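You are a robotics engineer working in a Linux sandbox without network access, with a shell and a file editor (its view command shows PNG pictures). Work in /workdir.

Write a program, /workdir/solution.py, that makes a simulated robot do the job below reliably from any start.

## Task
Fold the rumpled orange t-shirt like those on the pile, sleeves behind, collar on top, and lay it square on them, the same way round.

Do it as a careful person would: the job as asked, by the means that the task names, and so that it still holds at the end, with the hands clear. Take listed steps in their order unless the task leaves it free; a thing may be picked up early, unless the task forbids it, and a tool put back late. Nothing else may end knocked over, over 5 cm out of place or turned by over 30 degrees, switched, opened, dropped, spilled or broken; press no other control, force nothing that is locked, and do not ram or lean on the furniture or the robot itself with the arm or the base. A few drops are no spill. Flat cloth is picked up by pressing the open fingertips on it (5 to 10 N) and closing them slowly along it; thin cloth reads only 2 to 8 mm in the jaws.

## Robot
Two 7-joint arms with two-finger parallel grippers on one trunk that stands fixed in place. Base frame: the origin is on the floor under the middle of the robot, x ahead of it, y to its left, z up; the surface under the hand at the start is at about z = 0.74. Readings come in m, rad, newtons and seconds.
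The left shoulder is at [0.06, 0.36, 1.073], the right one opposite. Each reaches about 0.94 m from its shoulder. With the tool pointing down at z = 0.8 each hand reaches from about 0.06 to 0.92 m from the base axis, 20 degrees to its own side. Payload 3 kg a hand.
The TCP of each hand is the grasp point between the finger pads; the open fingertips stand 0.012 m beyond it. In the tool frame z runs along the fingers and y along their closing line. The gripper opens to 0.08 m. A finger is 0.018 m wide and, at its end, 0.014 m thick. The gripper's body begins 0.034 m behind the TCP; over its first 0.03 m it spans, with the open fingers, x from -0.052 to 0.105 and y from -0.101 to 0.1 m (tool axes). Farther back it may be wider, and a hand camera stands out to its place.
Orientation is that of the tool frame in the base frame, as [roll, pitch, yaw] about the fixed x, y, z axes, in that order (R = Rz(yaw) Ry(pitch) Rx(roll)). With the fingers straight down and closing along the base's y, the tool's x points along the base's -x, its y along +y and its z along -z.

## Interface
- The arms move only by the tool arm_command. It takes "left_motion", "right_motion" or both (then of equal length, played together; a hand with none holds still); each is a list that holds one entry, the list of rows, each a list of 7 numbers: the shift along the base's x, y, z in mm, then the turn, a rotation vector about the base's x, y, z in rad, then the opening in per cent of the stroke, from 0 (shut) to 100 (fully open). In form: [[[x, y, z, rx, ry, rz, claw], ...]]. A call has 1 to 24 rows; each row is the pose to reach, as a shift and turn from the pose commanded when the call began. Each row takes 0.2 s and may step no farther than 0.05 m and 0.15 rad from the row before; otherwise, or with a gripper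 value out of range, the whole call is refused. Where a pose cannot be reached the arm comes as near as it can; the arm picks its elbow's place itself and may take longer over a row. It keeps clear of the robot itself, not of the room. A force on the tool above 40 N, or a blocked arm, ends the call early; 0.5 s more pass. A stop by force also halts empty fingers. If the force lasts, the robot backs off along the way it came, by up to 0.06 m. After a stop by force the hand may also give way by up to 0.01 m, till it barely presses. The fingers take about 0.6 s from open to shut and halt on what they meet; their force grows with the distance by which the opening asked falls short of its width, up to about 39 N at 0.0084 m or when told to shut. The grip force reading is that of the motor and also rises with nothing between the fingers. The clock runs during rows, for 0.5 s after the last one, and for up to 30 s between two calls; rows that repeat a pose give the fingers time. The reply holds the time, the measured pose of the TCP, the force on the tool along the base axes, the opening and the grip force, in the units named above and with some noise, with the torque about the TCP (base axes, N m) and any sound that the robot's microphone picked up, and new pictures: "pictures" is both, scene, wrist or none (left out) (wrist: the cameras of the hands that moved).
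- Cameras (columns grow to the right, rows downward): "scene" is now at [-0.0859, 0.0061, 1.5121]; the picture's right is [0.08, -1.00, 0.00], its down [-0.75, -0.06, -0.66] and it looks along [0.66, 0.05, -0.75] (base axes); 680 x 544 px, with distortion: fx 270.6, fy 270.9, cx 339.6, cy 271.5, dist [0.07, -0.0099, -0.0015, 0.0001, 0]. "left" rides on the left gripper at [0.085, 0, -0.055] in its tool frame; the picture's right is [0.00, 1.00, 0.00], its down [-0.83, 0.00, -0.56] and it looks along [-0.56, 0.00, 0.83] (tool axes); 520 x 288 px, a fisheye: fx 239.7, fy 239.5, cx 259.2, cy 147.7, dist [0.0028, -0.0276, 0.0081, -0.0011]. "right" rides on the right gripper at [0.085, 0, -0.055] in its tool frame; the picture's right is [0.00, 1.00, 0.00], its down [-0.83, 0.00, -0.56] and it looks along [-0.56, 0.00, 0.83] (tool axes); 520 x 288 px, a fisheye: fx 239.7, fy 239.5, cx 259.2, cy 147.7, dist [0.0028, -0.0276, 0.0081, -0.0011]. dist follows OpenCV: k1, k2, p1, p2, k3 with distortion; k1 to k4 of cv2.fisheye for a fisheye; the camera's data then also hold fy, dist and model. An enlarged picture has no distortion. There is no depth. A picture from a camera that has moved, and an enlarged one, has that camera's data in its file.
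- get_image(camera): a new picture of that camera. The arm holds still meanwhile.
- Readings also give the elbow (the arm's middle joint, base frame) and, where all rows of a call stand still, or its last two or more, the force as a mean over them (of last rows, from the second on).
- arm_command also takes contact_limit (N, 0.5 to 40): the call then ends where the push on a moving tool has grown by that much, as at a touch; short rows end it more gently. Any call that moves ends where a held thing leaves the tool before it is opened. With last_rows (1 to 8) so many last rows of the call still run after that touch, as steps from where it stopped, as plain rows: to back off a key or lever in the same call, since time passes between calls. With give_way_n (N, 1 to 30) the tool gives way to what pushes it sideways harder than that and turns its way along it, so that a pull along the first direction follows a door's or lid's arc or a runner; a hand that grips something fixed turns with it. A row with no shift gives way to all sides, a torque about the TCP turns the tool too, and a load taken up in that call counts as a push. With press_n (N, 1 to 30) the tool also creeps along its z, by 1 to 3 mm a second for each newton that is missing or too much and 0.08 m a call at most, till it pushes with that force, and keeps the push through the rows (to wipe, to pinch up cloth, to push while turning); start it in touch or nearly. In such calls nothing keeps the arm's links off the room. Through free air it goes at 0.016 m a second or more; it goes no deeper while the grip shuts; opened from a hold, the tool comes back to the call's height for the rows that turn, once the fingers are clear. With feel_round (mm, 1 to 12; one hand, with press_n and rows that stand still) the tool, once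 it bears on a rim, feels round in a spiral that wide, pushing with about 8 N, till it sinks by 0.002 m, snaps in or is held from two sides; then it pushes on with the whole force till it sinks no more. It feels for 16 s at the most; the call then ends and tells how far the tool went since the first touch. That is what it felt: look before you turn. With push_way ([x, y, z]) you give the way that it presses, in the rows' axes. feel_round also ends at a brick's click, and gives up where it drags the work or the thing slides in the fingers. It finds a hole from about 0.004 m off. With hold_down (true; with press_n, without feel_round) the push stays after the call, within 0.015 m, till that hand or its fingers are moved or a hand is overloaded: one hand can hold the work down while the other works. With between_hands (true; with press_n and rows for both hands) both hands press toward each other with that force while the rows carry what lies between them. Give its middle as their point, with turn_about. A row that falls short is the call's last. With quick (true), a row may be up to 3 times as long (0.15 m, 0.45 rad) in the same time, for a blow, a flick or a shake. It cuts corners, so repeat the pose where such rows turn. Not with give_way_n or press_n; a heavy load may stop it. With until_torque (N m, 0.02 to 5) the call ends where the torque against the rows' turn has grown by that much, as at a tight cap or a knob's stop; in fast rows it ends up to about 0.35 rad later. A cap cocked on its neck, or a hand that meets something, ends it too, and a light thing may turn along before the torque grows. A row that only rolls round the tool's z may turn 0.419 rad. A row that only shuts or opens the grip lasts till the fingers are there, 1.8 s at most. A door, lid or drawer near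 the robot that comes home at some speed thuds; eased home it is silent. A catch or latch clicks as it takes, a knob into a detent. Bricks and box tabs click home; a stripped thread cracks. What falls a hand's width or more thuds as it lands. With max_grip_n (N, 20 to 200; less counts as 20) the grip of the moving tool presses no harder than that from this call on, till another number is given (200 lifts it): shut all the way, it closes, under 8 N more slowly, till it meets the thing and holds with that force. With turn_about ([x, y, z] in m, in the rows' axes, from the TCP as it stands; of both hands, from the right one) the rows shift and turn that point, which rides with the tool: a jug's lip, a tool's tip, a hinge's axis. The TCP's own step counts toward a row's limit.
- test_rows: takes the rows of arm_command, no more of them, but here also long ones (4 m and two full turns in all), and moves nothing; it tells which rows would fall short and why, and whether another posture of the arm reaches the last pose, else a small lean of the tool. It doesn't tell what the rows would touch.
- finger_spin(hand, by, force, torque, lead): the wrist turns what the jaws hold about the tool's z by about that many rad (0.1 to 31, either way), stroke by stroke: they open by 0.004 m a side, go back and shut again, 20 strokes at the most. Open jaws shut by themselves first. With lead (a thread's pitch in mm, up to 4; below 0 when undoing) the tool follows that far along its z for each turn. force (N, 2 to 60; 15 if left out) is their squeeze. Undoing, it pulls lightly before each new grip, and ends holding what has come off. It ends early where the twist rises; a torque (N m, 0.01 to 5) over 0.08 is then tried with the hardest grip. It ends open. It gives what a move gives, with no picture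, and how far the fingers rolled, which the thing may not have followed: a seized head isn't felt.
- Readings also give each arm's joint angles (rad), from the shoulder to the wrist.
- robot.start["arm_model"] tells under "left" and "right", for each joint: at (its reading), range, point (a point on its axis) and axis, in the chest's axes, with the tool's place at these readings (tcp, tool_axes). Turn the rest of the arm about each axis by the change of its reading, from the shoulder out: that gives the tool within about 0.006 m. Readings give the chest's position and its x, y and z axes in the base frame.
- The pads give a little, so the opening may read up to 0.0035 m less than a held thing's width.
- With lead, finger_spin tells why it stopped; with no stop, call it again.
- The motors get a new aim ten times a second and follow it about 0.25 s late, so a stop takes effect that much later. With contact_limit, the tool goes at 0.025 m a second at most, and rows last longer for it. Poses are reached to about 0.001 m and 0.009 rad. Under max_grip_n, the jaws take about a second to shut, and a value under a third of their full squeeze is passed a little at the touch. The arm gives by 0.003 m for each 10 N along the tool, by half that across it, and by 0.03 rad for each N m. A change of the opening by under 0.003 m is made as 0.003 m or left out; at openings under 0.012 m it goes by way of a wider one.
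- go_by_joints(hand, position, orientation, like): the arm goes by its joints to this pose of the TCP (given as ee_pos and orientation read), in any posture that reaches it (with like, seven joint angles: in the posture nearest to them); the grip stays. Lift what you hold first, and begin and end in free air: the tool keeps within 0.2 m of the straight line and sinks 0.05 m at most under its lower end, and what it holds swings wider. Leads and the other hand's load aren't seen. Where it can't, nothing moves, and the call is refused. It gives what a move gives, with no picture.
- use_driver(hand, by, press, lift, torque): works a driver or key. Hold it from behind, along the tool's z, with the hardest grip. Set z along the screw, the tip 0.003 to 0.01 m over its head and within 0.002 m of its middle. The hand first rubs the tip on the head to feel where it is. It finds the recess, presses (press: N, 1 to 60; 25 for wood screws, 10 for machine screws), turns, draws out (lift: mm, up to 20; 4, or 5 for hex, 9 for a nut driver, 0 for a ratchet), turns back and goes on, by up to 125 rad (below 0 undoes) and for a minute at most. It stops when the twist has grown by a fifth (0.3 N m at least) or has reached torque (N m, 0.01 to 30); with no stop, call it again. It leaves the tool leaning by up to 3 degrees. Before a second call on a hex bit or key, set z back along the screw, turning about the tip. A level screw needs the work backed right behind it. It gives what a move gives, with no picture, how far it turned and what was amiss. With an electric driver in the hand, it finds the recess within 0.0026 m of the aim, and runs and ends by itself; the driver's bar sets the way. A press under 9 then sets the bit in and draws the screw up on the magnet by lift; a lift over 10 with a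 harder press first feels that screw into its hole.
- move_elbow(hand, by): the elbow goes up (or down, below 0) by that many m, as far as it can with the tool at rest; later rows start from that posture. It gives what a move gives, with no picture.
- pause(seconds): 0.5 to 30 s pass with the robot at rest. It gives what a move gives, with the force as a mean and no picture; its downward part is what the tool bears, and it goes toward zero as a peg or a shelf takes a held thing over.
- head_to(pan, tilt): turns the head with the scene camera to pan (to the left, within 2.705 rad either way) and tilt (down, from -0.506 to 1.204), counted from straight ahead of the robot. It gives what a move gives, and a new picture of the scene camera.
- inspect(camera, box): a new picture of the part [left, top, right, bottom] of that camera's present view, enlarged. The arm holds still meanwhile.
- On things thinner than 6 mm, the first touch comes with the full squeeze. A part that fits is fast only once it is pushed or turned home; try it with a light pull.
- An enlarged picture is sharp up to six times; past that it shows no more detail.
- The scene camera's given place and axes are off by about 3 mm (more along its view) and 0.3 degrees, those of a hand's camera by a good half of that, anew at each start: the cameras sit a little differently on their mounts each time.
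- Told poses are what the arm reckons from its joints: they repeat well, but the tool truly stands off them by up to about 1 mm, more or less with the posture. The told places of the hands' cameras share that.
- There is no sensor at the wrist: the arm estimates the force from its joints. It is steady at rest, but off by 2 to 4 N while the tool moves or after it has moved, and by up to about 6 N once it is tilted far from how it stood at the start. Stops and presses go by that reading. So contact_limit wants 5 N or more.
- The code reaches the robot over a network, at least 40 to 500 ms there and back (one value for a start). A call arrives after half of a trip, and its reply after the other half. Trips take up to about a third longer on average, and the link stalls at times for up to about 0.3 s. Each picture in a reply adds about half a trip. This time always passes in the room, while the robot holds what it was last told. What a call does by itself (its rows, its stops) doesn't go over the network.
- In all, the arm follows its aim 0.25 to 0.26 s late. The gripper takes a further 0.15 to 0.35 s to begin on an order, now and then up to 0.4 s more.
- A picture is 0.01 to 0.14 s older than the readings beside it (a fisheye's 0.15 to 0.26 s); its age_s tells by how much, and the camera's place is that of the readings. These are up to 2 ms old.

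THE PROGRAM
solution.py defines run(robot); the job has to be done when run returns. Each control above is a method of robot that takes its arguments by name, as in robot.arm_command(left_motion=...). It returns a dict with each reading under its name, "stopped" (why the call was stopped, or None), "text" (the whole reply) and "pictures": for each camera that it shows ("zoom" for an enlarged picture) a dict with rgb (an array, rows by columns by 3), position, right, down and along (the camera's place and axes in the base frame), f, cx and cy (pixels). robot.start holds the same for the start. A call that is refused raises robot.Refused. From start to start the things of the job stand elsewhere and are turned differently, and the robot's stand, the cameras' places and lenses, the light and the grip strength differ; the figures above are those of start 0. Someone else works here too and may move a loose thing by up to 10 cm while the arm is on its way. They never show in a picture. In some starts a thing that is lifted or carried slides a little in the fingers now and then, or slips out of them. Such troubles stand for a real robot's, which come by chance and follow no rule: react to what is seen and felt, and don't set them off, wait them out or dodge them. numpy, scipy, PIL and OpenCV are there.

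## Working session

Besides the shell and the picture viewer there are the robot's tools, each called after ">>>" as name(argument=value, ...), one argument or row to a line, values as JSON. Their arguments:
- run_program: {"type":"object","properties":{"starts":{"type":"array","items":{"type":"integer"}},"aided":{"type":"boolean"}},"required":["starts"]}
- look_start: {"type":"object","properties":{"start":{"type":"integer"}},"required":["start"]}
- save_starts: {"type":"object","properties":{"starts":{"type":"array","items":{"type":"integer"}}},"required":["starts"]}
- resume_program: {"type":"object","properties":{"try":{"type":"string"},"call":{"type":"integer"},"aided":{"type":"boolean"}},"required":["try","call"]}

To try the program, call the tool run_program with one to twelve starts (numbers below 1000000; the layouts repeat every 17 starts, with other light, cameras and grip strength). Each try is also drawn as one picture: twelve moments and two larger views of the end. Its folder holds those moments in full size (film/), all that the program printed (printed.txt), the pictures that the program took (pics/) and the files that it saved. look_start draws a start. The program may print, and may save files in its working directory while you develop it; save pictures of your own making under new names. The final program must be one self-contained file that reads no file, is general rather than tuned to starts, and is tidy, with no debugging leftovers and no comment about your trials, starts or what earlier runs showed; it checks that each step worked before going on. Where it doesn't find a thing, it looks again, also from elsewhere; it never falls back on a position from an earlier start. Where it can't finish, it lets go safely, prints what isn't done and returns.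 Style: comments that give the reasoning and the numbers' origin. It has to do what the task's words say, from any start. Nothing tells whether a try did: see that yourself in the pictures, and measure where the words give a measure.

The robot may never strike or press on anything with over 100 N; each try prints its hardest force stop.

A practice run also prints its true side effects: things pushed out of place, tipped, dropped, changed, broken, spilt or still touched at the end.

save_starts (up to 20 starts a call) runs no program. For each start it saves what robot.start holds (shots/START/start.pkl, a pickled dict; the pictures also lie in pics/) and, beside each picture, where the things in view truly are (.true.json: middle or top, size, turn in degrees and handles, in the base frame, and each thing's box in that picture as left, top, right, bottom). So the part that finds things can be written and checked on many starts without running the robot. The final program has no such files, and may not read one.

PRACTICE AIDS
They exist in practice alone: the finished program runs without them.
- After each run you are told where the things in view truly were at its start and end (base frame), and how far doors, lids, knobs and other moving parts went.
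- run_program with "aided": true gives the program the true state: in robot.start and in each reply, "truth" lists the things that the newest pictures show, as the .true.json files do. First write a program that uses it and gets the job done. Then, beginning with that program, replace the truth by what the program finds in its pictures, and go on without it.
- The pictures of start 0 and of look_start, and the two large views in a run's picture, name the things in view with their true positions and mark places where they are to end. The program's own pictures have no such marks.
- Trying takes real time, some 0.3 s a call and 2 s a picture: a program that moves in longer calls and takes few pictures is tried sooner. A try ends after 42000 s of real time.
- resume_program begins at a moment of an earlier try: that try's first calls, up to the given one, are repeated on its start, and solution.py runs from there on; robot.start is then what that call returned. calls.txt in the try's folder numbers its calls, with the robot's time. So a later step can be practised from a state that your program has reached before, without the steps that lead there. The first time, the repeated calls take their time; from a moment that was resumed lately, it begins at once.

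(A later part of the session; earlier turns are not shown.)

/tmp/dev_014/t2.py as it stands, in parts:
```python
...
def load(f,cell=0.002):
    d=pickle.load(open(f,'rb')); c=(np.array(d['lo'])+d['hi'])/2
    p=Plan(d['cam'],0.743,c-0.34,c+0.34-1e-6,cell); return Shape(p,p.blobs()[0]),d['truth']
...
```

View /workdir/pics/a.png

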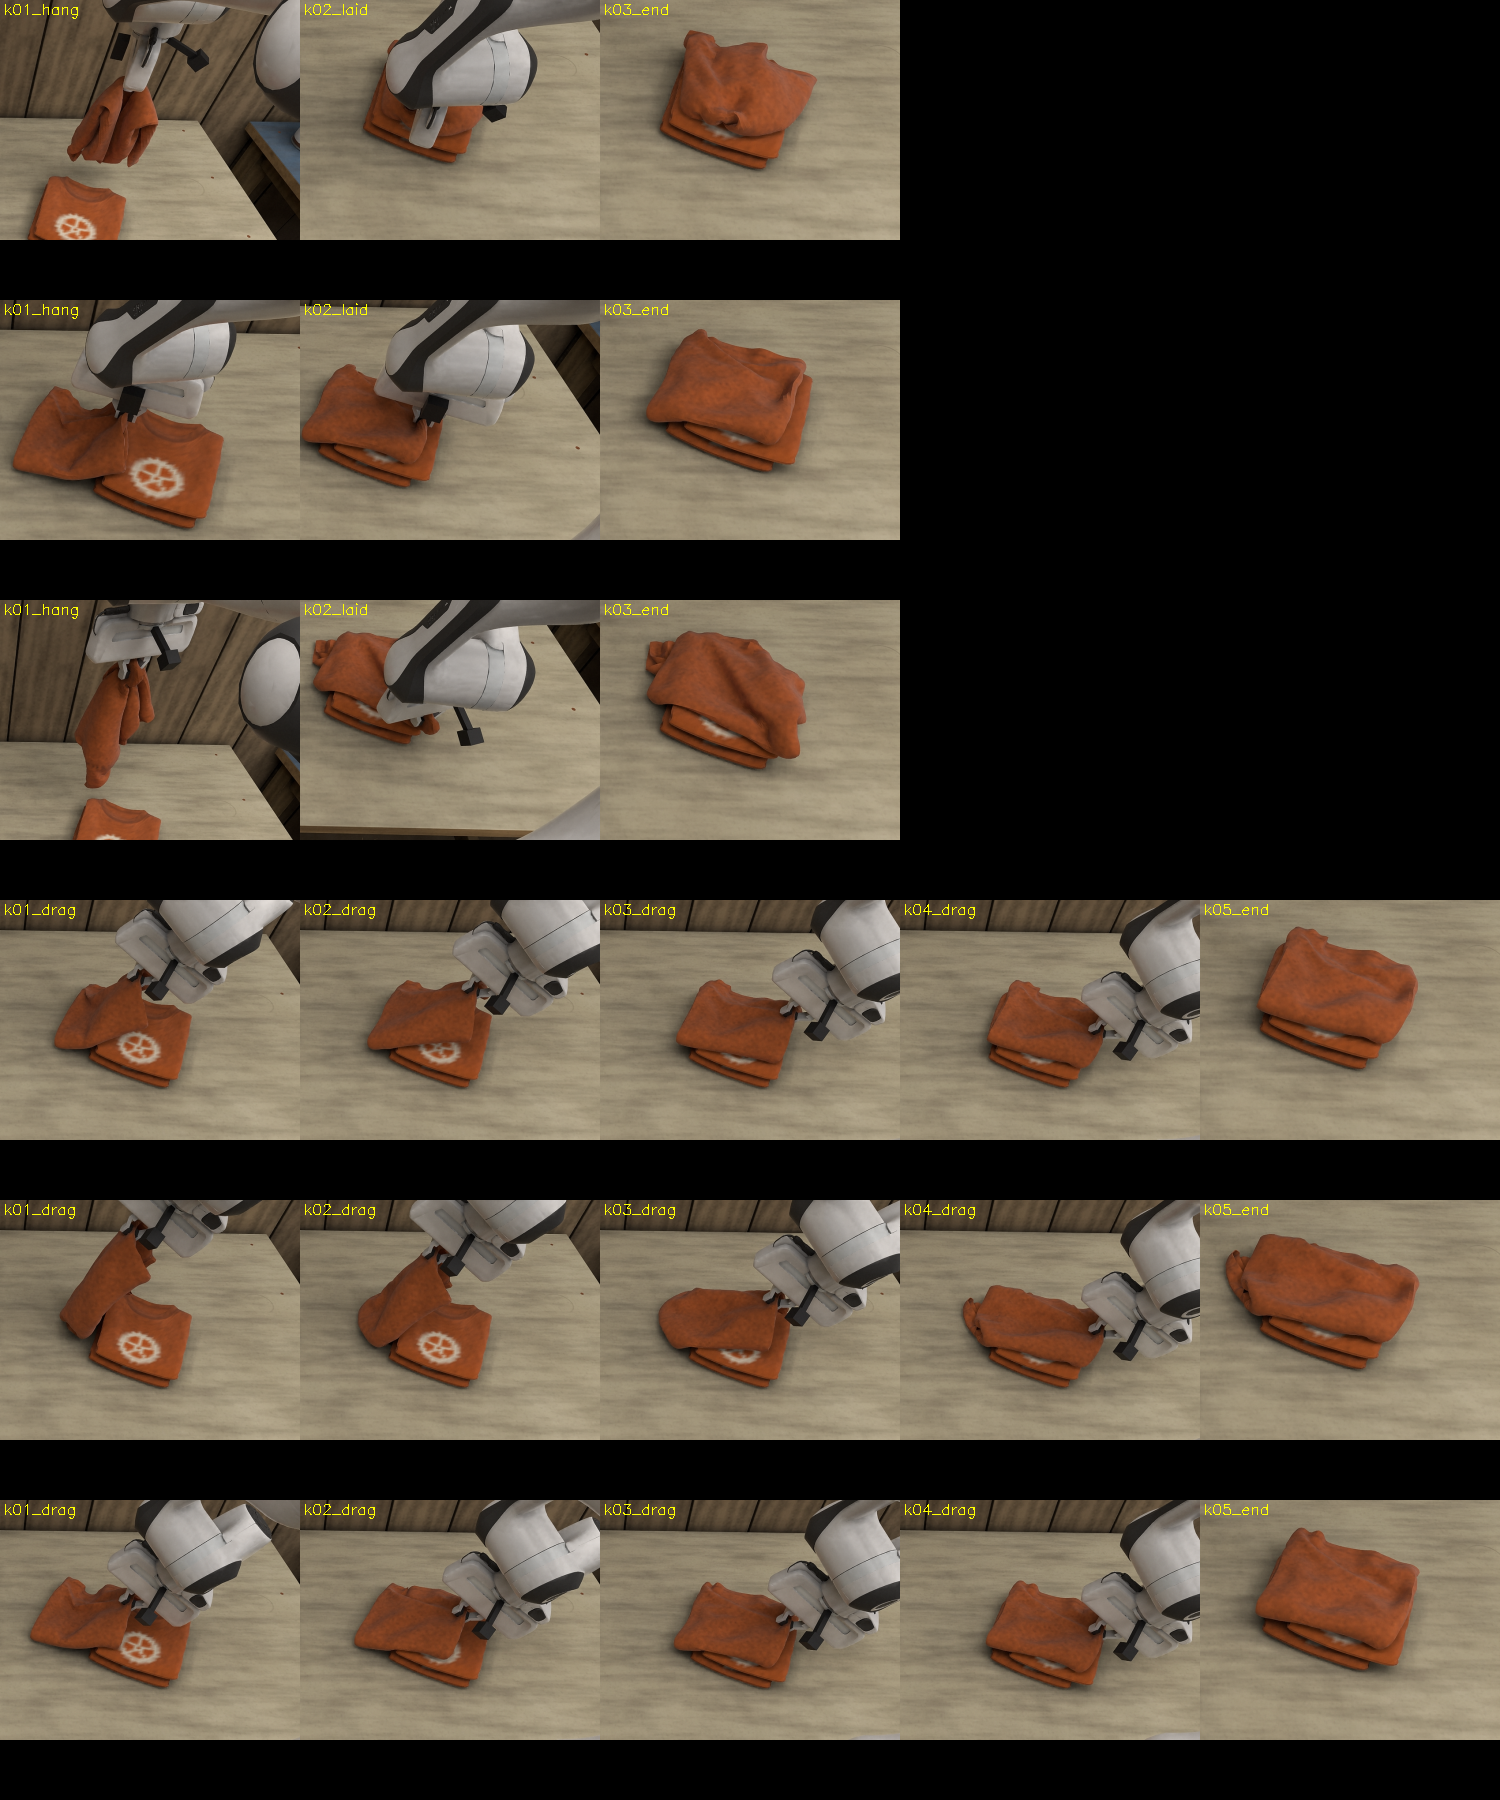

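```bash
cd /workdir; grep -v "      T" runs/015_start3/full.txt | grep -B8 "NOT DONE the\|MISHAP" | sed 's/q=\[[^]]*\]//g' | cut -c1-290; echo; grep -v "      T" runs/015_start7/full.txt | grep -B5 "MISHAP" | sed 's/q=\[[^]]*\]//g' | cut -c1-200; echo; for k in 0 1 2 3 7; do grep -A3 "thickness" runs/015_start$k/full.txt | grep -o "gap=[0-9.]* g=[0-9.]*" | sed 's/gap=0.0*//; s/ g=/\//' | tr '\n' ' '; echo; done
```

```text
[55s t=22.0] 9 rows   | l [0.6061, 0.0307, 1.0345] err=1 yaw=-0.50 lean=0.42 F=[-0.9, -1.2, 1.1] gap=0.08 g=0.0 
   keep 3 tip [([0.452, -0.391], -104.0, 0), ([0.45, -0.39], -106.0, 0)]
ROPE left [0.587 0.106] [-1.   -0.04]
[81s t=26.0] 16 rows   | l [0.5708, 0.1053, 0.767] err=1 yaw=-1.53 lean=0.00 F=[-0.9, -0.2, 1.3] gap=0.036 g=0.1 
[115s t=27.4] 4 rows {'press_n': 6, 'push_way': [0, 0, -1]}  | l [0.5706, 0.1051, 0.7629] err=4 yaw=-1.54 lean=0.01 F=[-0.7, -0.9, 3.7] gap=0.036 g=0.1 
   thickness {'left': np.float64(10.6)} {'left': np.float64(0.08)}
[166s t=29.4] 7 rows   | l [0.5623, 0.105, 0.7628] err=1 yaw=-1.54 lean=0.00 F=[-1.0, -1.5, 2.2] gap=0.0 g=12.6 
[193s t=30.7] 3 rows   | l [0.5621, 0.1051, 0.8894] err=1 yaw=-1.54 lean=0.00 F=[0.0, 0.2, 1.7] gap=0.0 g=12.5 
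MISHAP the cloth isn't in the jaws
--
   keep 10 look [([0.452, -0.391], -104.0, 0), ([0.45, -0.39], -106.0, 0)]
side right [np.float64(0.113), np.float64(0.109), np.float64(0.104), np.float64(0.1), np.float64(0.097)]
[1307s t=137.8] 16 rows   | l [0.3674, 0.1558, 0.7633] err=1 yaw=-1.61 lean=0.00 F=[-1.8, -0.2, 0.0] gap=0.0363 g=0.0  | r [0.371, 0.0108, 0.7635] err=1 yaw=1.53 lean=0.00 F=[-0.1, -1.3, -0.2] gap=0.0367 g=0.1 
[1334s t=139.2] 4 rows {'press_n': 6, 'push_way': [0, 0, -1]}  | l [0.3671, 0.1555, 0.7573] err=6 yaw=-1.61 lean=0.00 F=[-1.6, -1.3, 1.6] gap=0.0363 g=0.1  | r [0.3716, 0.0111, 0.7563] err=7 yaw=1.53 lean=0.01 F=[-1.1, -1.3, 4.6] gap=0.0364 g=0.1 
[1361s t=140.7] 4 rows {'press_n': 6, 'push_way': [0, 0, -1]}  | l [0.3676, 0.1553, 0.7563] err=1 yaw=-1.61 lean=0.00 F=[-1.6, -0.6, 5.3] gap=0.0361 g=0.1  | r [0.3713, 0.011, 0.7561] err=0 yaw=1.53 lean=0.01 F=[0.0, 0.1, 5.5] gap=0.0367 g=0.3 
   thickness {'left': np.float64(4.0), 'right': np.float64(3.8)} {'left': np.float64(0.09), 'right': np.float64(0.08)}
[1401s t=142.7] 7 rows   | l [0.3758, 0.155, 0.7562] err=1 yaw=-1.61 lean=0.00 F=[-2.4, -0.7, 4.2] gap=0.0 g=0.1  | r [0.3799, 0.0111, 0.756] err=1 yaw=1.53 lean=0.01 F=[-2.0, -0.1, 6.0] gap=0.0035 g=7.7 
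[1437s t=144.9] 8 rows   | l [0.3752, 0.1551, 0.9906] err=2 yaw=-1.61 lean=0.00 F=[-1.9, -0.7, 0.8] gap=0.0 g=0.3  | r [0.3799, 0.0104, 0.9902] err=2 yaw=1.53 lean=0.00 F=[-1.8, -1.6, -0.9] gap=0.0031 g=6.4 
NOT DONE the cloth isn't in the jaws

[88s t=30.7] 9 rows   | l [0.669, 0.1592, 0.7662] err=1 yaw=-1.62 lean=0.00 F=[-0.8, -1.9, -0.2] gap=0.0357 g=0.1 
[127s t=32.3] 4 rows {'press_n': 6, 'push_way': [0, 0, -1]}  | l [0.6701, 0.1588, 0.7602] err=6 yaw=-1.62 lean=0.00 F=[-0.9, -2.4, 4.6] gap=0.0359 g=0.4 
   thickness {'left': np.float64(8.6)} {'left': np.float64(0.09)}
[184s t=34.5] 7 rows   | l [0.6607, 0.1593, 0.7597] err=1 yaw=-1.62 lean=0.00 F=[0.8, -2.0, 3.6] gap=0.0011 g=31.1 
[212s t=35.8] 3 rows   | l [0.6602, 0.1607, 0.887] err=3 yaw=-1.62 lean=0.00 F=[0.9, -0.9, -1.0] gap=0.0011 g=31.0 
MISHAP the cloth isn't in the jaws

31/5.0 31/4.8 29/38.6 36/6.7 29/39.2 36/6.8 26/38.6 29/31.5 24/39.0 29/31.7 48/26.6 48/26.6 36/38.9 36/39.3 41/39.0 41/39.3 24/10.8 55/5.0 24/10.1 31/38.4 72/28.5 67/27.0 
22/20.8 22/20.6 43/4.7 76/3.1 43/5.3 32/19.5 32/4.7 32/20.6 29/4.3 32/21.1 43/21.0 43/21.2 58/3.0 58/3.3 22/7.4 79/4.5 22/7.3 43/20.7 65/4.1 58/2.2 
18/12.8 18/12.7 29/21.4 29/20.7 29/20.7 29/21.3 25/20.6 47/7.3 25/20.4 43/7.0 29/10.5 36/14.2 29/9.5 36/13.8 43/21.1 43/20.8 54/3.5 54/3.0 5/21.2 5/20.9 4/4.7 36/2.7 18/20.4 22/20.6 79/15.7 72/14.2 
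/12.6 /12.5 2/21.2 2/21.0 35/23.8 38/24.2 34/24.1 38/24.2 23/23.6 3/23.7 23/24.4 3/24.2 44/7.5 43/7.4 36/24.2 36/24.5 /0.1 35/7.7 /0.3 31/6.4 
11/31.1 11/31.0 49/30.7 49/30.0 32/5.0 3/30.9 21/30.8 3/31.0 27/30.9 3/31.1 25/30.8 3/31.3 23/31.4 32/13.7 21/31.1 32/14.1 55/4.7 55/5.2 23/31.5 23/31.3 53/4.8 53/4.5 32/18.9 32/18.9 17/26.3 34/27.0 17/26.0 34/26.3 7/27.5 67/26.2 
```

```bash
cd /workdir; grep -l test_rows runs/*/solution.py | head; for f in $(grep -l test_rows runs/*/solution.py | head -2); do d=$(dirname $f); grep -n test_rows $f | cut -c1-250; head -c 2500 $d/printed.txt; done; grep -v "      T" runs/015_start1/full.txt | grep -B3 -A2 "24 rows  NOT DONE" | cut -c1-500 | head -8; cat dev/p4.py | head -42
```

```text
[1601s t=157.9] 4 rows {'press_n': 9, 'push_way': [0, 0, -1]}  | r [0.4857, -0.0268, 0.7612] err=2 yaw=-0.12 lean=0.01 F=[-0.3, 1.1, 7.7] gap=0.0479 g=0.1 q=[0.7, 0.6, -0.1, 2.2, 0.1, 0.4, 0.7]
   thickness {'right': np.float64(8.7)} {'right': np.float64(0.01)}
[1640s t=159.9] 7 rows   | r [0.488, -0.0186, 0.7614] err=1 yaw=-0.12 lean=0.01 F=[-0.3, -1.2, 7.5] gap=0.0065 g=4.1 q=[0.7, 0.6, -0.1, 2.2, 0.1, 0.4, 0.7]
[1768s t=166.0] 24 rows  NOT DONE | r [0.3249, -0.3828, 0.8802] err=64 yaw=0.09 lean=0.55 F=[-1.1, -1.2, 1.1] gap=0.0058 g=2.2 q=[1.4, -0.7, -1.8, 2.6, 2.9, -0.6, -3.1]
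   !! None | right hand out of reach, approached as far as the arm can: row 20 (row 20: joint 5, 6 at its end (1 is at the shoulder); short by 0.011 m and 0.035 rad)
NOT DONE a hand fell short of its place
[1817s t=168.9] 9 rows   | l [0.5492, 0.3795, 1.1005] err=1 yaw=-0.50 lean=0.00 F=[0.0, 1.0, 1.0] gap=0.036 g=0.1 q=[-0.0, -0.2, -0.0, 2.2, -0.0, 1.1, -0.5]
[1842s t=170.7] 24 rows  NOT DONE | r [0.3248, -0.3823, 0.8826] err=109 yaw=4.33 lean=0.00 F=[0.2, -1.0, 1.7] gap=0.0277 g=0.1 q=[1.4, -0.7, -1.7, 2.6, 2.9, -0.6, -3.1]
def run(robot):
    a=Arms(robot); h='left'; out=open('log.txt','w')
    import builtins,sys
    def say(tag,t0):
        r=a.reading; out.write(f"{tag}: dt={r['t']-t0:.1f} z={r[h+'_ee_pos'][2]} Fz={r[h+'_wrist_force'][2]} gap={r[h+'_finger_gap']} g={r[h+'_grip_force']} {(r['stopped'] or '')[:90]}\n"); out.flush()
    sys.stdout=open('full.txt','w')
    home=np.array([0.55,0.45,0.80])
    def reset(z=0.80,claw=50):
        a.move({h:a.aim(h,at(home,z+0.02),0.0,claw)},{h:a.aim(h,at(home,z),0.0,claw),'rows':3})
    def seq(tag,steps,z=0.80,c0=50,**o):
        reset(z,c0); p=a.pose[h]; t0=a.reading['t']
        a.send([{h:p._replace(pos=p.pos+np.array([d,0,0])/1000,claw=c)} for d,c in steps],**o); say(tag,t0)
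    seq('only',[(0,0)])
    seq('only2',[(0,25),(0,0)])
    seq('0.5mm',[(0.5,0),(0.5,0),(0.5,0)])
    seq('1mm',[(1,0),(1,0),(1,0)])
    seq('2mm',[(2,0),(2,0),(2,0)])
    seq('4mm',[(4,0),(4,0),(4,0)])
    seq('ramp1mm',[(1,37),(0,25),(1,12),(0,0),(0,0)])
    seq('ramp2mm',[(2,37),(0,25),(2,12),(0,0),(0,0)])
    seq('open only',[(0,45)],c0=0)
    seq('open 2mm',[(2,45),(2,45),(2,45)],c0=0)
    P=dict(press_n=7,push_way=[0,0,-1])
    for i in range(3):
        seq('press only',[(0,50)]*3+[(0,0)],z=0.756,**P)
        seq('press 2mm',[(0,50)]*3+[(2,0),(2,0),(2,0)],z=0.756,**P)
        seq('press ramp',[(0,50)]*3+[(1,37),(0,25),(1,12),(0,0),(0,0)],z=0.756,**P)
    seq('press still',[(0,50)]*3,z=0.757,**P)
    seq('touch',[(0,50)],z=0.76); p=a.pose[h]; t0=a.reading['t']
    a.move({h:p._replace(pos=p.pos-UP*0.02)},step=0.003,contact_limit=5); say('touch',t0)
    seq('max only',[(0,0)],max_grip_n=40)
    for i in range(2):
        seq('max press only',[(0,50)]*3+[(0,0)],z=0.756,max_grip_n=40,**P)
    seq('max 2mm',[(2,0),(2,0),(2,0),(2,0)],max_grip_n=40)
    # posture near the body and far out
    for xy,yaw in [((0.42,0.30),-1.57),((0.38,0.2),-1.57),((0.34,0.15),-1.57),((0.34,0.0),-1.57),((0.45,0.5),-1.2),((0.8,0.2),-3.14),((0.85,0.1),-3.3),((0.86,0.0),-3.4),((0.6,-0.3),-3.9),((0.45,0.5),-1.2)]:
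        for z in (0.92,0.78,0.92):
            ok=a.move({h:a.aim(h,at(xy,z),yaw,50)}); r=a.reading
            if z<0.8 or not ok: out.write(f"{xy} {z} {ok} lean={np.linalg.norm(a.pose[h].lean):.2f} {r[h+'_ee_pos']} {r[h+'_joint angles']} {r[h+'_elbow']} {[l[:150] for l in r['text'].split(chr(10)) if 'short' in l]}\n")
    out.close()
```

```bash
cd /workdir; python3 - <<'E'
import pickle,json,numpy as np
s=pickle.load(open('shots/0/start.pkl','rb')); m=s['arm_model']
print(json.dumps(m['right'],default=lambda o:np.round(o,3).tolist())[:1500])
for k in range(17):
    s=pickle.load(open(f'shots/{k}/start.pkl','rb'))
    T=s.get('truth') or json.load(open(__import__('glob').glob(f'shots/{k}/pics/*scene*.true.json')[0]))['things']
    p=[t for t in T if 'yaw' in t][0]; print(k,p['centre'][:2],p['yaw']+90,end=' | ')
E
```

```text
{"at": [0.1857, 0.18535, 0.07767, 1.94761, -0.01658, 1.00967, 0.27088], "range": [[-2.86234, 2.86234], [-1.72788, 1.72788], [-2.86234, 2.86234], [0.10472, 3.03687], [-2.86234, 2.86234], [-0.57596, 3.12414], [-3.64774, 2.07694]], "point": [[0.06, -0.36, 0.0], [0.06, -0.36, 0.0], [0.1172, -0.3492, 0.3106], [0.1955, -0.328, 0.2954], [0.5514, -0.2306, 0.1608], [0.5514, -0.2306, 0.1608], [0.6361, -0.2071, 0.0538]], "axis": [[0.0, 0.0, 1.0], [-0.1846, 0.9828, 0.0], [0.1811, 0.034, 0.9829], [-0.259, 0.9658, 0.0143], [0.8156, 0.2266, -0.5325], [-0.2675, 0.9636, 0.0002], [-0.0004, 0.0001, -1.0]], "slides": [false, false, false, false, false, false, false], "tcp": [0.6361, -0.2071, -0.0462], "tool_axes": [[-1.0, 0.0001, 0.0004], [0.0001, 1.0, 0.0001], [-0.0004, 0.0001, -1.0]]}
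0 [0.529, -0.428] 32.0 | 1 [0.411, -0.374] 33.0 | 2 [0.582, -0.482] -30.0 | 3 [0.452, -0.391] -14.0 | 4 [0.706, -0.412] 16.0 | 5 [0.585, -0.509] -23.0 | 6 [0.465, -0.196] -9.0 | 7 [0.615, -0.278] -33.0 | 8 [0.568, -0.41] -5.0 | 9 [0.461, -0.435] -9.0 | 10 [0.588, -0.36] -23.0 | 11 [0.639, -0.433] 6.0 | 12 [0.525, -0.298] -3.0 | 13 [0.496, -0.285] 12.0 | 14 [0.458, -0.356] -25.0 | 15 [0.497, -0.406] -19.0 | 16 [0.411, -0.428] -31.0 | 
```

```bash
cd /workdir; ls; ls dev; ls runs | tail -30; wc -l dev/*.py; cat dev/build.sh; cat dev/a_head.py
```

```text
dev
pics
runs
shots
solution.py
start0
a_head.py
b_eyes.py
base.py
build.sh
c_hands.py
core.py
d_job.py
e1.py
e2.py
endview.py
fake.py
fake2.py
lib.py
log.py
old
p1.py
p2.py
p3.py
p4.py
raw.py
shape.py
sheet.py
show.py
t1.py
t2.py
t3.py
view.py
x.py
x1.py
xbase.py
004_start7
004_start8
004_start9
005_start16
006_start10
007_start10
008_start10
009_start10
010_start10
011_start10
012_start10
013_start10
014_start0
014_start1
014_start11
014_start14
014_start16
014_start2
014_start3
014_start4
014_start5
014_start6
014_start7
014_start9
015_start0
015_start1
015_start2
015_start3
015_start7
016_start0
   260 dev/a_head.py
   261 dev/b_eyes.py
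    74 dev/base.py
   283 dev/c_hands.py
   225 dev/core.py
   296 dev/d_job.py
    26 dev/e1.py
    20 dev/e2.py
    15 dev/endview.py
    44 dev/fake.py
    70 dev/fake2.py
    11 dev/lib.py
    27 dev/log.py
    16 dev/p1.py
    44 dev/p2.py
   104 dev/p3.py
    40 dev/p4.py
     9 dev/raw.py
    77 dev/shape.py
    31 dev/sheet.py
    13 dev/show.py
    19 dev/t1.py
    20 dev/t2.py
    29 dev/t3.py
    18 dev/view.py
    76 dev/x.py
    52 dev/x1.py
    17 dev/xbase.py
  2177 total
#!/bin/bash
cd /workdir/dev
cat a_head.py log.py b_eyes.py c_hands.py d_job.py "$@" > ../solution.py
"""Folds a rumpled t-shirt like those on the pile and lays it square on them.

1. Survey the table and the pile.
2. Unfold: hang the shirt from one tip, then from two, until its hem or its shoulders lie free.
   Held by those, it is laid flat, face down, with the collar toward the robot.
3. Fold both sides in by their sleeves, then the collar half over the hem half. The print and
   the collar are now on top, and the collar points away from the robot.
4. Draw the packet onto the pile by its side edge.

Every step is judged from a new picture. After a bad one the work goes back to step 2.
"""
import math
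from typing import NamedTuple

import cv2
import numpy as np
from scipy import interpolate, ndimage, optimize
from scipy.spatial.transform import Rotation

HANDS = ("left", "right")
SIDE = {"left": 1, "right": -1}
UP = np.array([0.0, 0.0, 1.0])
TOLD_TOP = 0.74      # the table's height as told; it is felt before any cloth is touched
TIP = 0.012          # the fingertips stand this far beyond the TCP
HALF_FINGER = 0.009
CRAMPED = 0.35       # nearer than this to its shoulder, a hand meets its own arm's foot
# Corners of the gripper's body and camera in tool axes, from the told sizes.
BODY = np.array([(x, y, z) for x in (-0.055, 0.12) for y in (-0.102, 0.102) for z in (-0.034, -0.11)])


class Mishap(Exception):
    """A step didn't work, but the job can go on from what is seen next."""


class GiveUp(Exception):
    """The job can't be finished."""


def unit(v):
    v = np.asarray(v, float)
    return v / max(np.linalg.norm(v), 1e-9)


def heading(v):
    return math.atan2(v[1], v[0])


def way(angle):
    return np.array([np.cos(angle), np.sin(angle)])


def normal(v):
    return np.array([-v[1], v[0]])


def wrap(angle):
    return (angle + math.pi) % (2 * math.pi) - math.pi


def dist(a, b):
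    return float(np.linalg.norm(np.subtract(a, b)))


def at(xy, z):
    return np.array([xy[0], xy[1], z], float)


class Frame(NamedTuple):
    """Axes on the table: v runs along the angle, u to the left of it."""
    origin: np.ndarray
    angle: float

    def place(self, uv):
        uv = np.asarray(uv, float)
        return self.origin + uv[..., :1] * normal(way(self.angle)) + uv[..., 1:] * way(self.angle)

    def own(self, xy):
        rel = np.asarray(xy) - self.origin
        return np.stack([rel @ normal(way(self.angle)), rel @ way(self.angle)], -1)


# ---------------------------------------------------------------- arms

class Pose(NamedTuple):
    """A hand's pose. At yaw 0 the jaws close along y and the camera is on the robot's side.

    lean is a level vector: the way the fingers tip from straight down, as long as the angle.
    """
    pos: np.ndarray
    yaw: float
    lean: np.ndarray
    claw: float

    def rotation(self):
        tip = Rotation.from_rotvec([self.lean[1], -self.lean[0], 0.0])
        return tip * Rotation.from_euler("z", self.yaw) * Rotation.from_euler("y", math.pi)

    def toward(self, other, share):
        return Pose(*(a + (b - a) * share for a, b in zip(self, other)))

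    def shifted(self, by):
        return self._replace(pos=self.pos + by)

    def body(self):
        return self.pos + self.rotation().apply(BODY)


def shoulder(hand):
    return np.array([0.06, 0.36 * SIDE[hand], 1.073])


def outward(hand, pos):
    return unit(np.asarray(pos)[:2] - shoulder(hand)[:2])


def reaches(hand, pos, lean):
    """Whether the wrist stays within the arm's length (link sizes from the arm model)."""
    size = np.linalg.norm(lean)
    axis = at(unit(lean) * math.sin(size), -math.cos(size))
    arm = pos - 0.207 * axis - shoulder(hand)
    along = arm @ axis
    return math.hypot(along, np.linalg.norm(arm - along * axis) - 0.088) <= 0.69


def lean_to_reach(hand, pos, toward, most):
    """The least lean along `toward` that brings pos within reach, or None."""
    for size in np.arange(0, most + 1e-6, 0.025):
        if reaches(hand, pos, toward * size):
            return toward * size
    return None


def in_reach(hand, pos):
    return lean_to_reach(hand, pos, outward(hand, pos), 1.3) is not None


def wrist_room(hand, pos, yaw):
    """How far the last joint is from the ends of its range (from the arm model)."""
    joint = SIDE[hand] * (yaw - heading(outward(hand, pos)))
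    return min(joint + 3.648, 2.077 - joint)


def apart(one, other):
    """Whether two hands keep 15 mm between their bodies, seen from above."""
    a, b = one.body()[:, :2], other.body()[:, :2]
    ways = [way(yaw + k * math.pi / 2) for yaw in (one.yaw, other.yaw) for k in range(4)]
    return any((a @ w).min() - (b @ w).max() > 0.015 for w in ways)


class Arms:
    """Turns poses in the base frame into the rows of arm_command."""

    def __init__(self, robot):
        self.robot = robot
        self.reading = robot.start
        self.pose = {}
        for hand in HANDS:
            shut = self.reading[hand + "_grip_force"] > 3
            self.note(hand, 0.0 if shut else min(100.0, self.gap(hand) / 0.0008))

    def note(self, hand, claw):
        """Takes the hand's pose from the last reading."""
        pos = np.array(self.reading[hand + "_ee_pos"], float)
        turn = Rotation.from_euler("xyz", self.reading[hand + "_orientation"])
        axis = turn.apply(UP)
        lean = unit(axis[:2]) * math.acos(min(1.0, -axis[2]))
        upright = Rotation.from_rotvec([-lean[1], lean[0], 0.0]) * turn
        yaw = heading(-upright.apply([1.0, 0, 0]))
        # The last joint tells which whole turn the yaw is on.
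        about = heading(outward(hand, pos)) + SIDE[hand] * self.reading[hand + "_joint angles"][6]
        self.pose[hand] = Pose(pos, about + wrap(yaw - about), lean, claw)

    def gap(self, hand):
        return self.reading[hand + "_finger_gap"]

    def force(self, hand):
        """How hard the hand presses down."""
        return self.reading[hand + "_wrist_force"][2]

    def holds(self, hand):
        """Thin cloth reads 2 mm or more in shut jaws; empty ones read under 1 mm."""
        return self.pose[hand].claw == 0 and self.gap(hand) > 0.0012

    def aim(self, hand, pos, yaw=None, claw=None, lean=None):
        """A pose at pos, upright or leaning outward just enough to reach it."""
        now = self.pose[hand]
        pos = np.asarray(pos, float)
        if lean is None or not reaches(hand, pos, lean):
            lean = lean_to_reach(hand, pos, outward(hand, pos), 1.3)
        if lean is None:
            lean = outward(hand, pos) * 1.1
        return Pose(pos, now.yaw if yaw is None else yaw, lean, now.claw if claw is None else claw)

    def send(self, rows, **options):
        motion = {}
        for hand in rows[0]:
            base = self.pose[hand]
            back = base.rotation().inv()
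            motion[hand + "_motion"] = [[[*map(float, (row[hand].pos - base.pos) * 1000),
                                          *map(float, (row[hand].rotation() * back).as_rotvec()),
                                          float(np.clip(row[hand].claw, 0, 100))] for row in rows]]
        self.reading = self.robot.arm_command(pictures="none", **motion, **options)
        done = not self.reading["stopped"]
        for hand, goal in rows[-1].items():
            self.note(hand, goal.claw)
            done &= dist(self.pose[hand].pos, goal.pos) < (0.05 if "press_n" in options else 0.015)
        LOG(self, rows, options, done)  #DEV
        return done

    def try_move(self, *stages, **options):
        """Goes straight from stage to stage; tells whether the hands got there.

        A stage gives poses by hand, and may ask for at least so many "rows" or a shorter "step".
        Rows stay a little under the limits of 0.05 m and 0.15 rad.
        """
        hands = [h for h in HANDS if any(h in stage for stage in stages)]
        now = {h: self.pose[h] for h in hands}
        rows = []
        for stage in stages:
            goal = {h: stage.get(h, now[h]) for h in hands}
            count = stage.get("rows", 1)
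            for h in hands:
                count = max(count, math.ceil(dist(goal[h].pos, now[h].pos) / stage.get("step", 0.047)),
                            math.ceil(self.turn(now[h], goal[h]) / 0.14))
            rows += [{h: now[h].toward(goal[h], k / count) for h in hands} for k in range(1, count + 1)]
            now = goal
        while rows:
            # A rotation vector can't tell a turn of more than half a circle.
            count = 1
            while count < min(24, len(rows)) and all(self.turn(self.pose[h], rows[count][h]) < 2.9 for h in hands):
                count += 1
            if not self.send(rows[:count], **options):
                return False
            rows = rows[count:]
        return True

    @staticmethod
    def turn(one, other):
        return abs(one.yaw - other.yaw) + dist(one.lean, other.lean)

    def move(self, *stages, **options):
        if not self.try_move(*stages, **options):
            raise Mishap(self.reading["stopped"] or "a hand fell short of its place")

    def untwist(self, hand):
        """Brings an arm whose elbow has swung aside back to the upright posture."""
        joints = self.reading[hand + "_joint angles"]
        if max(abs(joints[0]), abs(joints[2]), abs(joints[4])) < 0.7:
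            return
        pose = self.pose[hand]
        try:
            self.reading = self.robot.go_by_joints(
                hand=hand, position=pose.pos.tolist(), orientation=pose.rotation().as_euler("xyz").tolist(),
                like=[0, 0, 0, 2.0, 0, 1.13, -0.5])
        except self.robot.Refused:
            return
        self.note(hand, pose.claw)
        DEV("   untwist", hand, joints, self.reading[hand + "_joint angles"])  #DEV
```

```bash
cd /workdir; cat dev/b_eyes.py
```

```text
# ---------------------------------------------------------------- pictures

def project(cam, points):
    rel = np.asarray(points, float) - cam["position"]
    depth = np.maximum(rel @ cam["along"], 1e-3)
    x, y = rel @ cam["right"] / depth, rel @ cam["down"] / depth
    k = cam.get("dist")
    if k is not None and cam.get("model") == "fisheye":
        r = np.hypot(x, y) + 1e-9
        t = np.arctan(r)
        grow = t * (1 + k[0] * t**2 + k[1] * t**4 + k[2] * t**6 + k[3] * t**8) / r
        x, y = x * grow, y * grow
    elif k is not None:
        r2 = np.minimum(x * x + y * y, 4.0)
        grow = 1 + k[0] * r2 + k[1] * r2**2 + k[4] * r2**3
        x, y = (x * grow + 2 * k[2] * x * y + k[3] * (r2 + 2 * x * x),
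                y * grow + k[2] * (r2 + 2 * y * y) + 2 * k[3] * x * y)
    return np.stack([cam["f"] * x + cam["cx"], cam.get("fy", cam["f"]) * y + cam["cy"]], -1)


class Plan:
    """A picture redrawn as a map of the level plane at z: rows run along x, columns along y."""

    def __init__(self, cam, z, low, high, cell=0.0015):
        self.cam, self.z, self.low, self.cell = cam, z, np.array(low, float), cell
        xs, ys = (np.arange(a, b, cell) for a, b in zip(low, high))
        self.xy = np.stack(np.meshgrid(xs, ys, indexing="ij"), -1)
        uv = project(cam, np.dstack([self.xy, np.full(self.xy.shape[:2], z)])).astype(np.float32)
        self.seen = ((uv > 1) & (uv < np.array(cam["rgb"].shape[1::-1]) - 2)).all(-1)
        self.rgb = cv2.remap(cam["rgb"], uv[..., 0], uv[..., 1], cv2.INTER_LINEAR)
        # A ratio hardly depends on the light: about 0.35 on the cloth, under 0.08 on table and print.
        soft = cv2.GaussianBlur(self.rgb.astype(np.float32), (0, 0), 0.8)
        self.orange = (soft[..., 0] - soft[..., 1]) / (soft[..., 0] + soft[..., 1] + 12) > 0.17

    def read(self, grid, xy):
        ij = (np.atleast_2d(xy) - self.low) / self.cell
        return ndimage.map_coordinates(np.asarray(grid, np.float32), np.moveaxis(ij, -1, 0), order=1, mode="nearest")

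    def inside(self, corners):
        """The cells within the convex hull of these points."""
        hull = cv2.convexHull(np.round((corners - self.low) / self.cell).astype(np.int32)[:, ::-1].copy())
        return cv2.fillConvexPoly(np.zeros(self.orange.shape, np.uint8), hull, 1) > 0

    def shapes(self, within=True):
        """The orange patches of over 40 square cm, largest first."""
        mask = ndimage.binary_opening(ndimage.binary_fill_holes(self.orange & within))
        labels, count = ndimage.label(mask)
        sizes = np.bincount(labels.ravel())[1:] * self.cell**2
        return [Shape(self, labels == k + 1) for k in np.argsort(-sizes) if sizes[k] > 0.004]


def sampled(line, step=0.008):
    line = np.asarray(line, float)
    run = np.r_[0, np.cumsum(np.linalg.norm(np.diff(line, axis=0), axis=1))]
    spots = np.linspace(0, run[-1], int(run[-1] / step) + 1)
    return np.stack([np.interp(spots, run, line[:, k]) for k in (0, 1)], -1)


def mirrored(half):
    return np.vstack([np.array(half)[::-1] * [-1, 1], half])


# The shirt's cut, measured on it lying flat: u across from its middle, v from the hem to the collar.
NECK_BASE = np.array([0.061, 0.423])
SHOULDER = np.array([0.125, 0.399])
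SLEEVE_TIP = np.array([0.257, 0.325])
HEM_CORNER = np.array([0.158, 0.0])
LENGTH = 0.435
PRINT_RADIUS = 0.044
COLLAR = sampled(mirrored([(0, 0.42), (0.018, 0.421), (0.034, 0.425), (0.049, 0.433), NECK_BASE, (0.08, 0.414)]), 0.003)
HEM = sampled(mirrored([HEM_CORNER, (0.16, 0.12)]))
CUT = mirrored([HEM_CORNER, (0.161, 0.25), (0.2, 0.249), SLEEVE_TIP, (0.144, 0.392), (0.049, LENGTH)])
# Places that must be covered with cloth where that piece of the outline is what it seems.
BELOW_COLLAR = mirrored([(0.03, 0.39), (0.07, 0.38), (0.05, 0.35)])
ABOVE_HEM = mirrored([(0.05, 0.04), (0.12, 0.06), (0.05, 0.14)])


class Spot(NamedTuple):
    """A point on the cloth's edge, and the way from there into the cloth."""
    xy: np.ndarray
    inward: np.ndarray
    pointed: bool = True


class Shape:
    """An outline on a plan, with each place's signed distance from it (below zero inside)."""

    def __init__(self, plan, mask):
        self.plan, self.mask = plan, mask
        self.points = plan.xy[mask]
        self.centre = self.points.mean(0)
        self.area = mask.sum() * plan.cell**2
        rims, _ = cv2.findContours(mask.astype(np.uint8), cv2.RETR_EXTERNAL, cv2.CHAIN_APPROX_NONE)
        rim = plan.low + max(rims, key=len)[:, 0, ::-1] * plan.cell
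        self.rim = sampled(ndimage.gaussian_filter1d(np.vstack([rim, rim[:1]]), 1.5, axis=0, mode="wrap"), 0.003)[:-1]
        outside, inside = ndimage.distance_transform_edt(~mask), ndimage.distance_transform_edt(mask)
        self.field = ndimage.gaussian_filter(np.where(mask, 0.5 - inside, outside - 0.5), 0.8) * plan.cell

    def beyond(self, xy):
        return self.plan.read(self.field, xy)

    def spot(self, xy):
        """The outline's nearest point, facing the cloth within 5 cm of it."""
        edge = self.rim[np.argmin(np.linalg.norm(self.rim - xy, axis=1))]
        return Spot(edge, unit(self.points[np.linalg.norm(self.points - edge, axis=1) < 0.05].mean(0) - edge))

    def tip(self, toward):
        return self.spot(self.rim[np.argmax(self.rim @ toward)])

    def print_centre(self):
        """The middle of the pale print, or None. It may run over a fold, so the hull bounds it."""
        plan = self.plan
        depth = ndimage.distance_transform_edt(plan.inside(self.rim)) * plan.cell
        labels, _ = ndimage.label(~plan.orange & (depth > 0.004), np.ones((3, 3)))
        for label in np.argsort(-np.bincount(labels.ravel())[1:])[:4] + 1:
            patch = ndimage.binary_fill_holes(labels == label)
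            border = ndimage.binary_dilation(patch) & ~patch
            # Cloth borders the print nearly all round; bare table in a bay of the outline has an open side.
            if patch.sum() * plan.cell**2 > PRINT_RADIUS**2 and plan.orange[border].mean() > 0.75:
                return plan.xy[patch].mean(0)
        return None

    def box(self):
        """The smallest rectangle round it, as a frame at its middle with v the long way, and its size."""
        centre, size, degrees = cv2.minAreaRect(self.rim.astype(np.float32))
        angle = math.radians(degrees) + (math.pi / 2 if size[1] > size[0] else 0)
        return Frame(np.array(centre), angle), np.sort(size)

    def fill(self):
        """The share of that rectangle which its hull covers."""
        return self.plan.inside(self.rim).sum() * self.plan.cell**2 / np.prod(self.box()[1])

    def matches(self, line, covered, keep=5):
        """The best places of a piece of the cut on this outline, as (mean misfit, frame)."""
        middle = line.mean(0)

        def misfit(places):
            c, s = np.cos(places[..., 2:3]), np.sin(places[..., 2:3])

            def beyond(uv):
                u, v = (uv - middle).T
                return self.beyond(np.stack([places[..., 0:1] + v * c - u * s, places[..., 1:2] + v * s + u * c], -1))
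            return np.concatenate([beyond(line), np.maximum(beyond(covered), 0)], -1)

        # Try one point of the piece on every part of the rim at every turn, then refine the best.
        anchor = line[np.argmin(abs(line[:, 0]))] - middle
        turns = np.arange(0, 2 * math.pi, 0.1)
        spots = self.rim[::2, None] - anchor[0] * normal(way(turns)).T - anchor[1] * way(turns).T
        places = np.dstack([spots, np.broadcast_to(turns, spots.shape[:2])]).reshape(-1, 3)
        cost = np.minimum(np.abs(misfit(places)), 0.02).mean(-1)
        found = []
        for _ in range(keep):
            first = places[np.argmin(cost)]
            cost[(np.linalg.norm(places[:, :2] - first[:2], axis=1) < 0.03) & (abs(wrap(places[:, 2] - first[2])) < 0.4)] = 1
            fit = optimize.least_squares(lambda p: misfit((first + p - 1)[None])[0], np.ones(3), loss="soft_l1",
                                         f_scale=0.003, x_scale=[0.01, 0.01, 0.05], diff_step=5e-4, max_nfev=25)
            best = first + fit.x - 1
            frame = Frame(best[:2], float(wrap(best[2])))
            found.append((float(np.abs(fit.fun).sum() / len(line)), frame._replace(origin=frame.place(-middle))))
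        return sorted(found, key=lambda f: f[0])

    def hem_corners(self):
        """Both corners of the hem, where it lies free with the sides running up from it."""
        misfit, frame = self.matches(HEM, ABOVE_HEM)[0]
        DEV("   hem", round(misfit * 1000, 1))  #DEV
        if misfit > 0.0042:
            return None
        corners = [self.tip(unit(frame.place([side, -1]) - frame.origin)) for side in (1, -1)]
        near = [frame.place(HEM_CORNER * [side, 1]) for side in (1, -1)]
        return [c if dist(c.xy, xy) < 0.03 else self.spot(xy) for c, xy in zip(corners, near)]

    def flat_frame(self):
        """The shirt's frame, where the hem and the collar lie as far apart and as square as they are cut."""
        misfit, hem = self.matches(HEM, ABOVE_HEM)[0]
        for notch, collar in self.matches(COLLAR, BELOW_COLLAR) if misfit < 0.0042 else []:
            neck = collar.place([0, LENGTH])
            u, v = hem.own(neck)
            DEV("   flat", round(misfit * 1000, 1), round(notch * 1000, 1), np.round([u, v, wrap(collar.angle - hem.angle)], 3))  #DEV
            if notch < 0.0033 and abs(u) < 0.03 and -0.008 < v - LENGTH < 0.025 and abs(wrap(collar.angle - hem.angle)) < 0.12:
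                return Frame(hem.origin, heading(neck - hem.origin))
        return None


class Table(NamedTuple):
    near: float
    far: float
    right: float
    left: float

    def room(self, xy):
        """How far points lie within the edges."""
        x, y = np.moveaxis(np.asarray(xy), -1, 0)
        return np.minimum(np.minimum(x - self.near, self.far - x), np.minimum(y - self.right, self.left - y))

    def clears(self, pose):
        """Walls may stand right at the far and left edges: the whole hand keeps 3 cm from them."""
        body = np.vstack([pose.body(), pose.pos])
        return body[:, 0].max() < self.far - 0.03 and body[:, 1].max() < self.left - 0.03


def find_table(cam):
    """The light table top stands square to the robot; its edges are the steepest steps in brightness."""
    plan = Plan(cam, TOLD_TOP, (0.1, -1.0), (1.3, 1.0), 0.004)
    light = plan.rgb[..., 1].astype(float)
    xs, ys = plan.xy[:, 0, 0], plan.xy[0, :, 1]
    # Medians along each edge pass over the arms and the shirts.
    rise = np.median(ndimage.gaussian_filter(light, 1.2, order=(1, 0))[:, abs(ys) < 0.4], axis=1)
    near = xs[np.argmax(np.where(xs < 0.6, rise, 0))]
    far = xs[np.argmin(np.where(xs > near + 0.4, rise, 0))]
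    rise = np.median(ndimage.gaussian_filter(light, 1.2, order=(0, 1))[(xs > near + 0.1) & (xs < far)], axis=0)
    return Table(near, far, ys[np.argmax(np.where(ys < -0.3, rise, 0))], ys[np.argmin(np.where(ys > 0.3, rise, 0))])


class Folded(NamedTuple):
    """A folded shirt: its frame (at its middle, v toward the collar), width and length, and top."""
    frame: Frame
    size: np.ndarray
    top: float
    print_at: np.ndarray
    shape: Shape

    def corners(self, margin=0.0):
        return self.frame.place(mirrored([(1, 1), (1, -1)]) * (self.size / 2 + margin))

    def beyond(self, xy):
        """How far points lie outside its rectangle."""
        return (abs(self.frame.own(xy)) - self.size / 2).max(-1)


class Eyes:
    """The cameras. The scene camera's told place is corrected against a hand's camera."""

    def __init__(self, robot):
        self.robot = robot
        self.offset = np.zeros(3)
        self.scene = None
        self.turn(0.0)

    def turn(self, pan):
        """Looking 50 degrees down, the head has the whole table in view."""
        self.scene = self.robot.head_to(pan=pan, tilt=0.87)["pictures"]["scene"]

    def corrected(self, cam):
        return {**cam, "position": np.asarray(cam["position"]) + self.offset}

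    def take(self, camera):
        reply = self.robot.get_image(camera=camera)
        _truth(reply)  #DEV
        cam = reply["pictures"][camera]
        return self.corrected(cam) if camera == "scene" else cam

    def enlarged(self, z, low, high):
        """A plan of this part of the table, from an enlarged scene picture."""
        uv = project(self.corrected(self.scene), [(x, y, z) for x in (low[0], high[0]) for y in (low[1], high[1])])
        limit = np.array(self.scene["rgb"].shape[1::-1]) - 1
        box = np.r_[np.clip(uv.min(0), 0, limit), np.clip(uv.max(0), 0, limit)]
        reply = self.robot.inspect(camera="scene", box=[int(v) for v in box])
        _truth(reply)  #DEV
        return Plan(self.corrected(reply["pictures"]["zoom"]), z, low, high)
```

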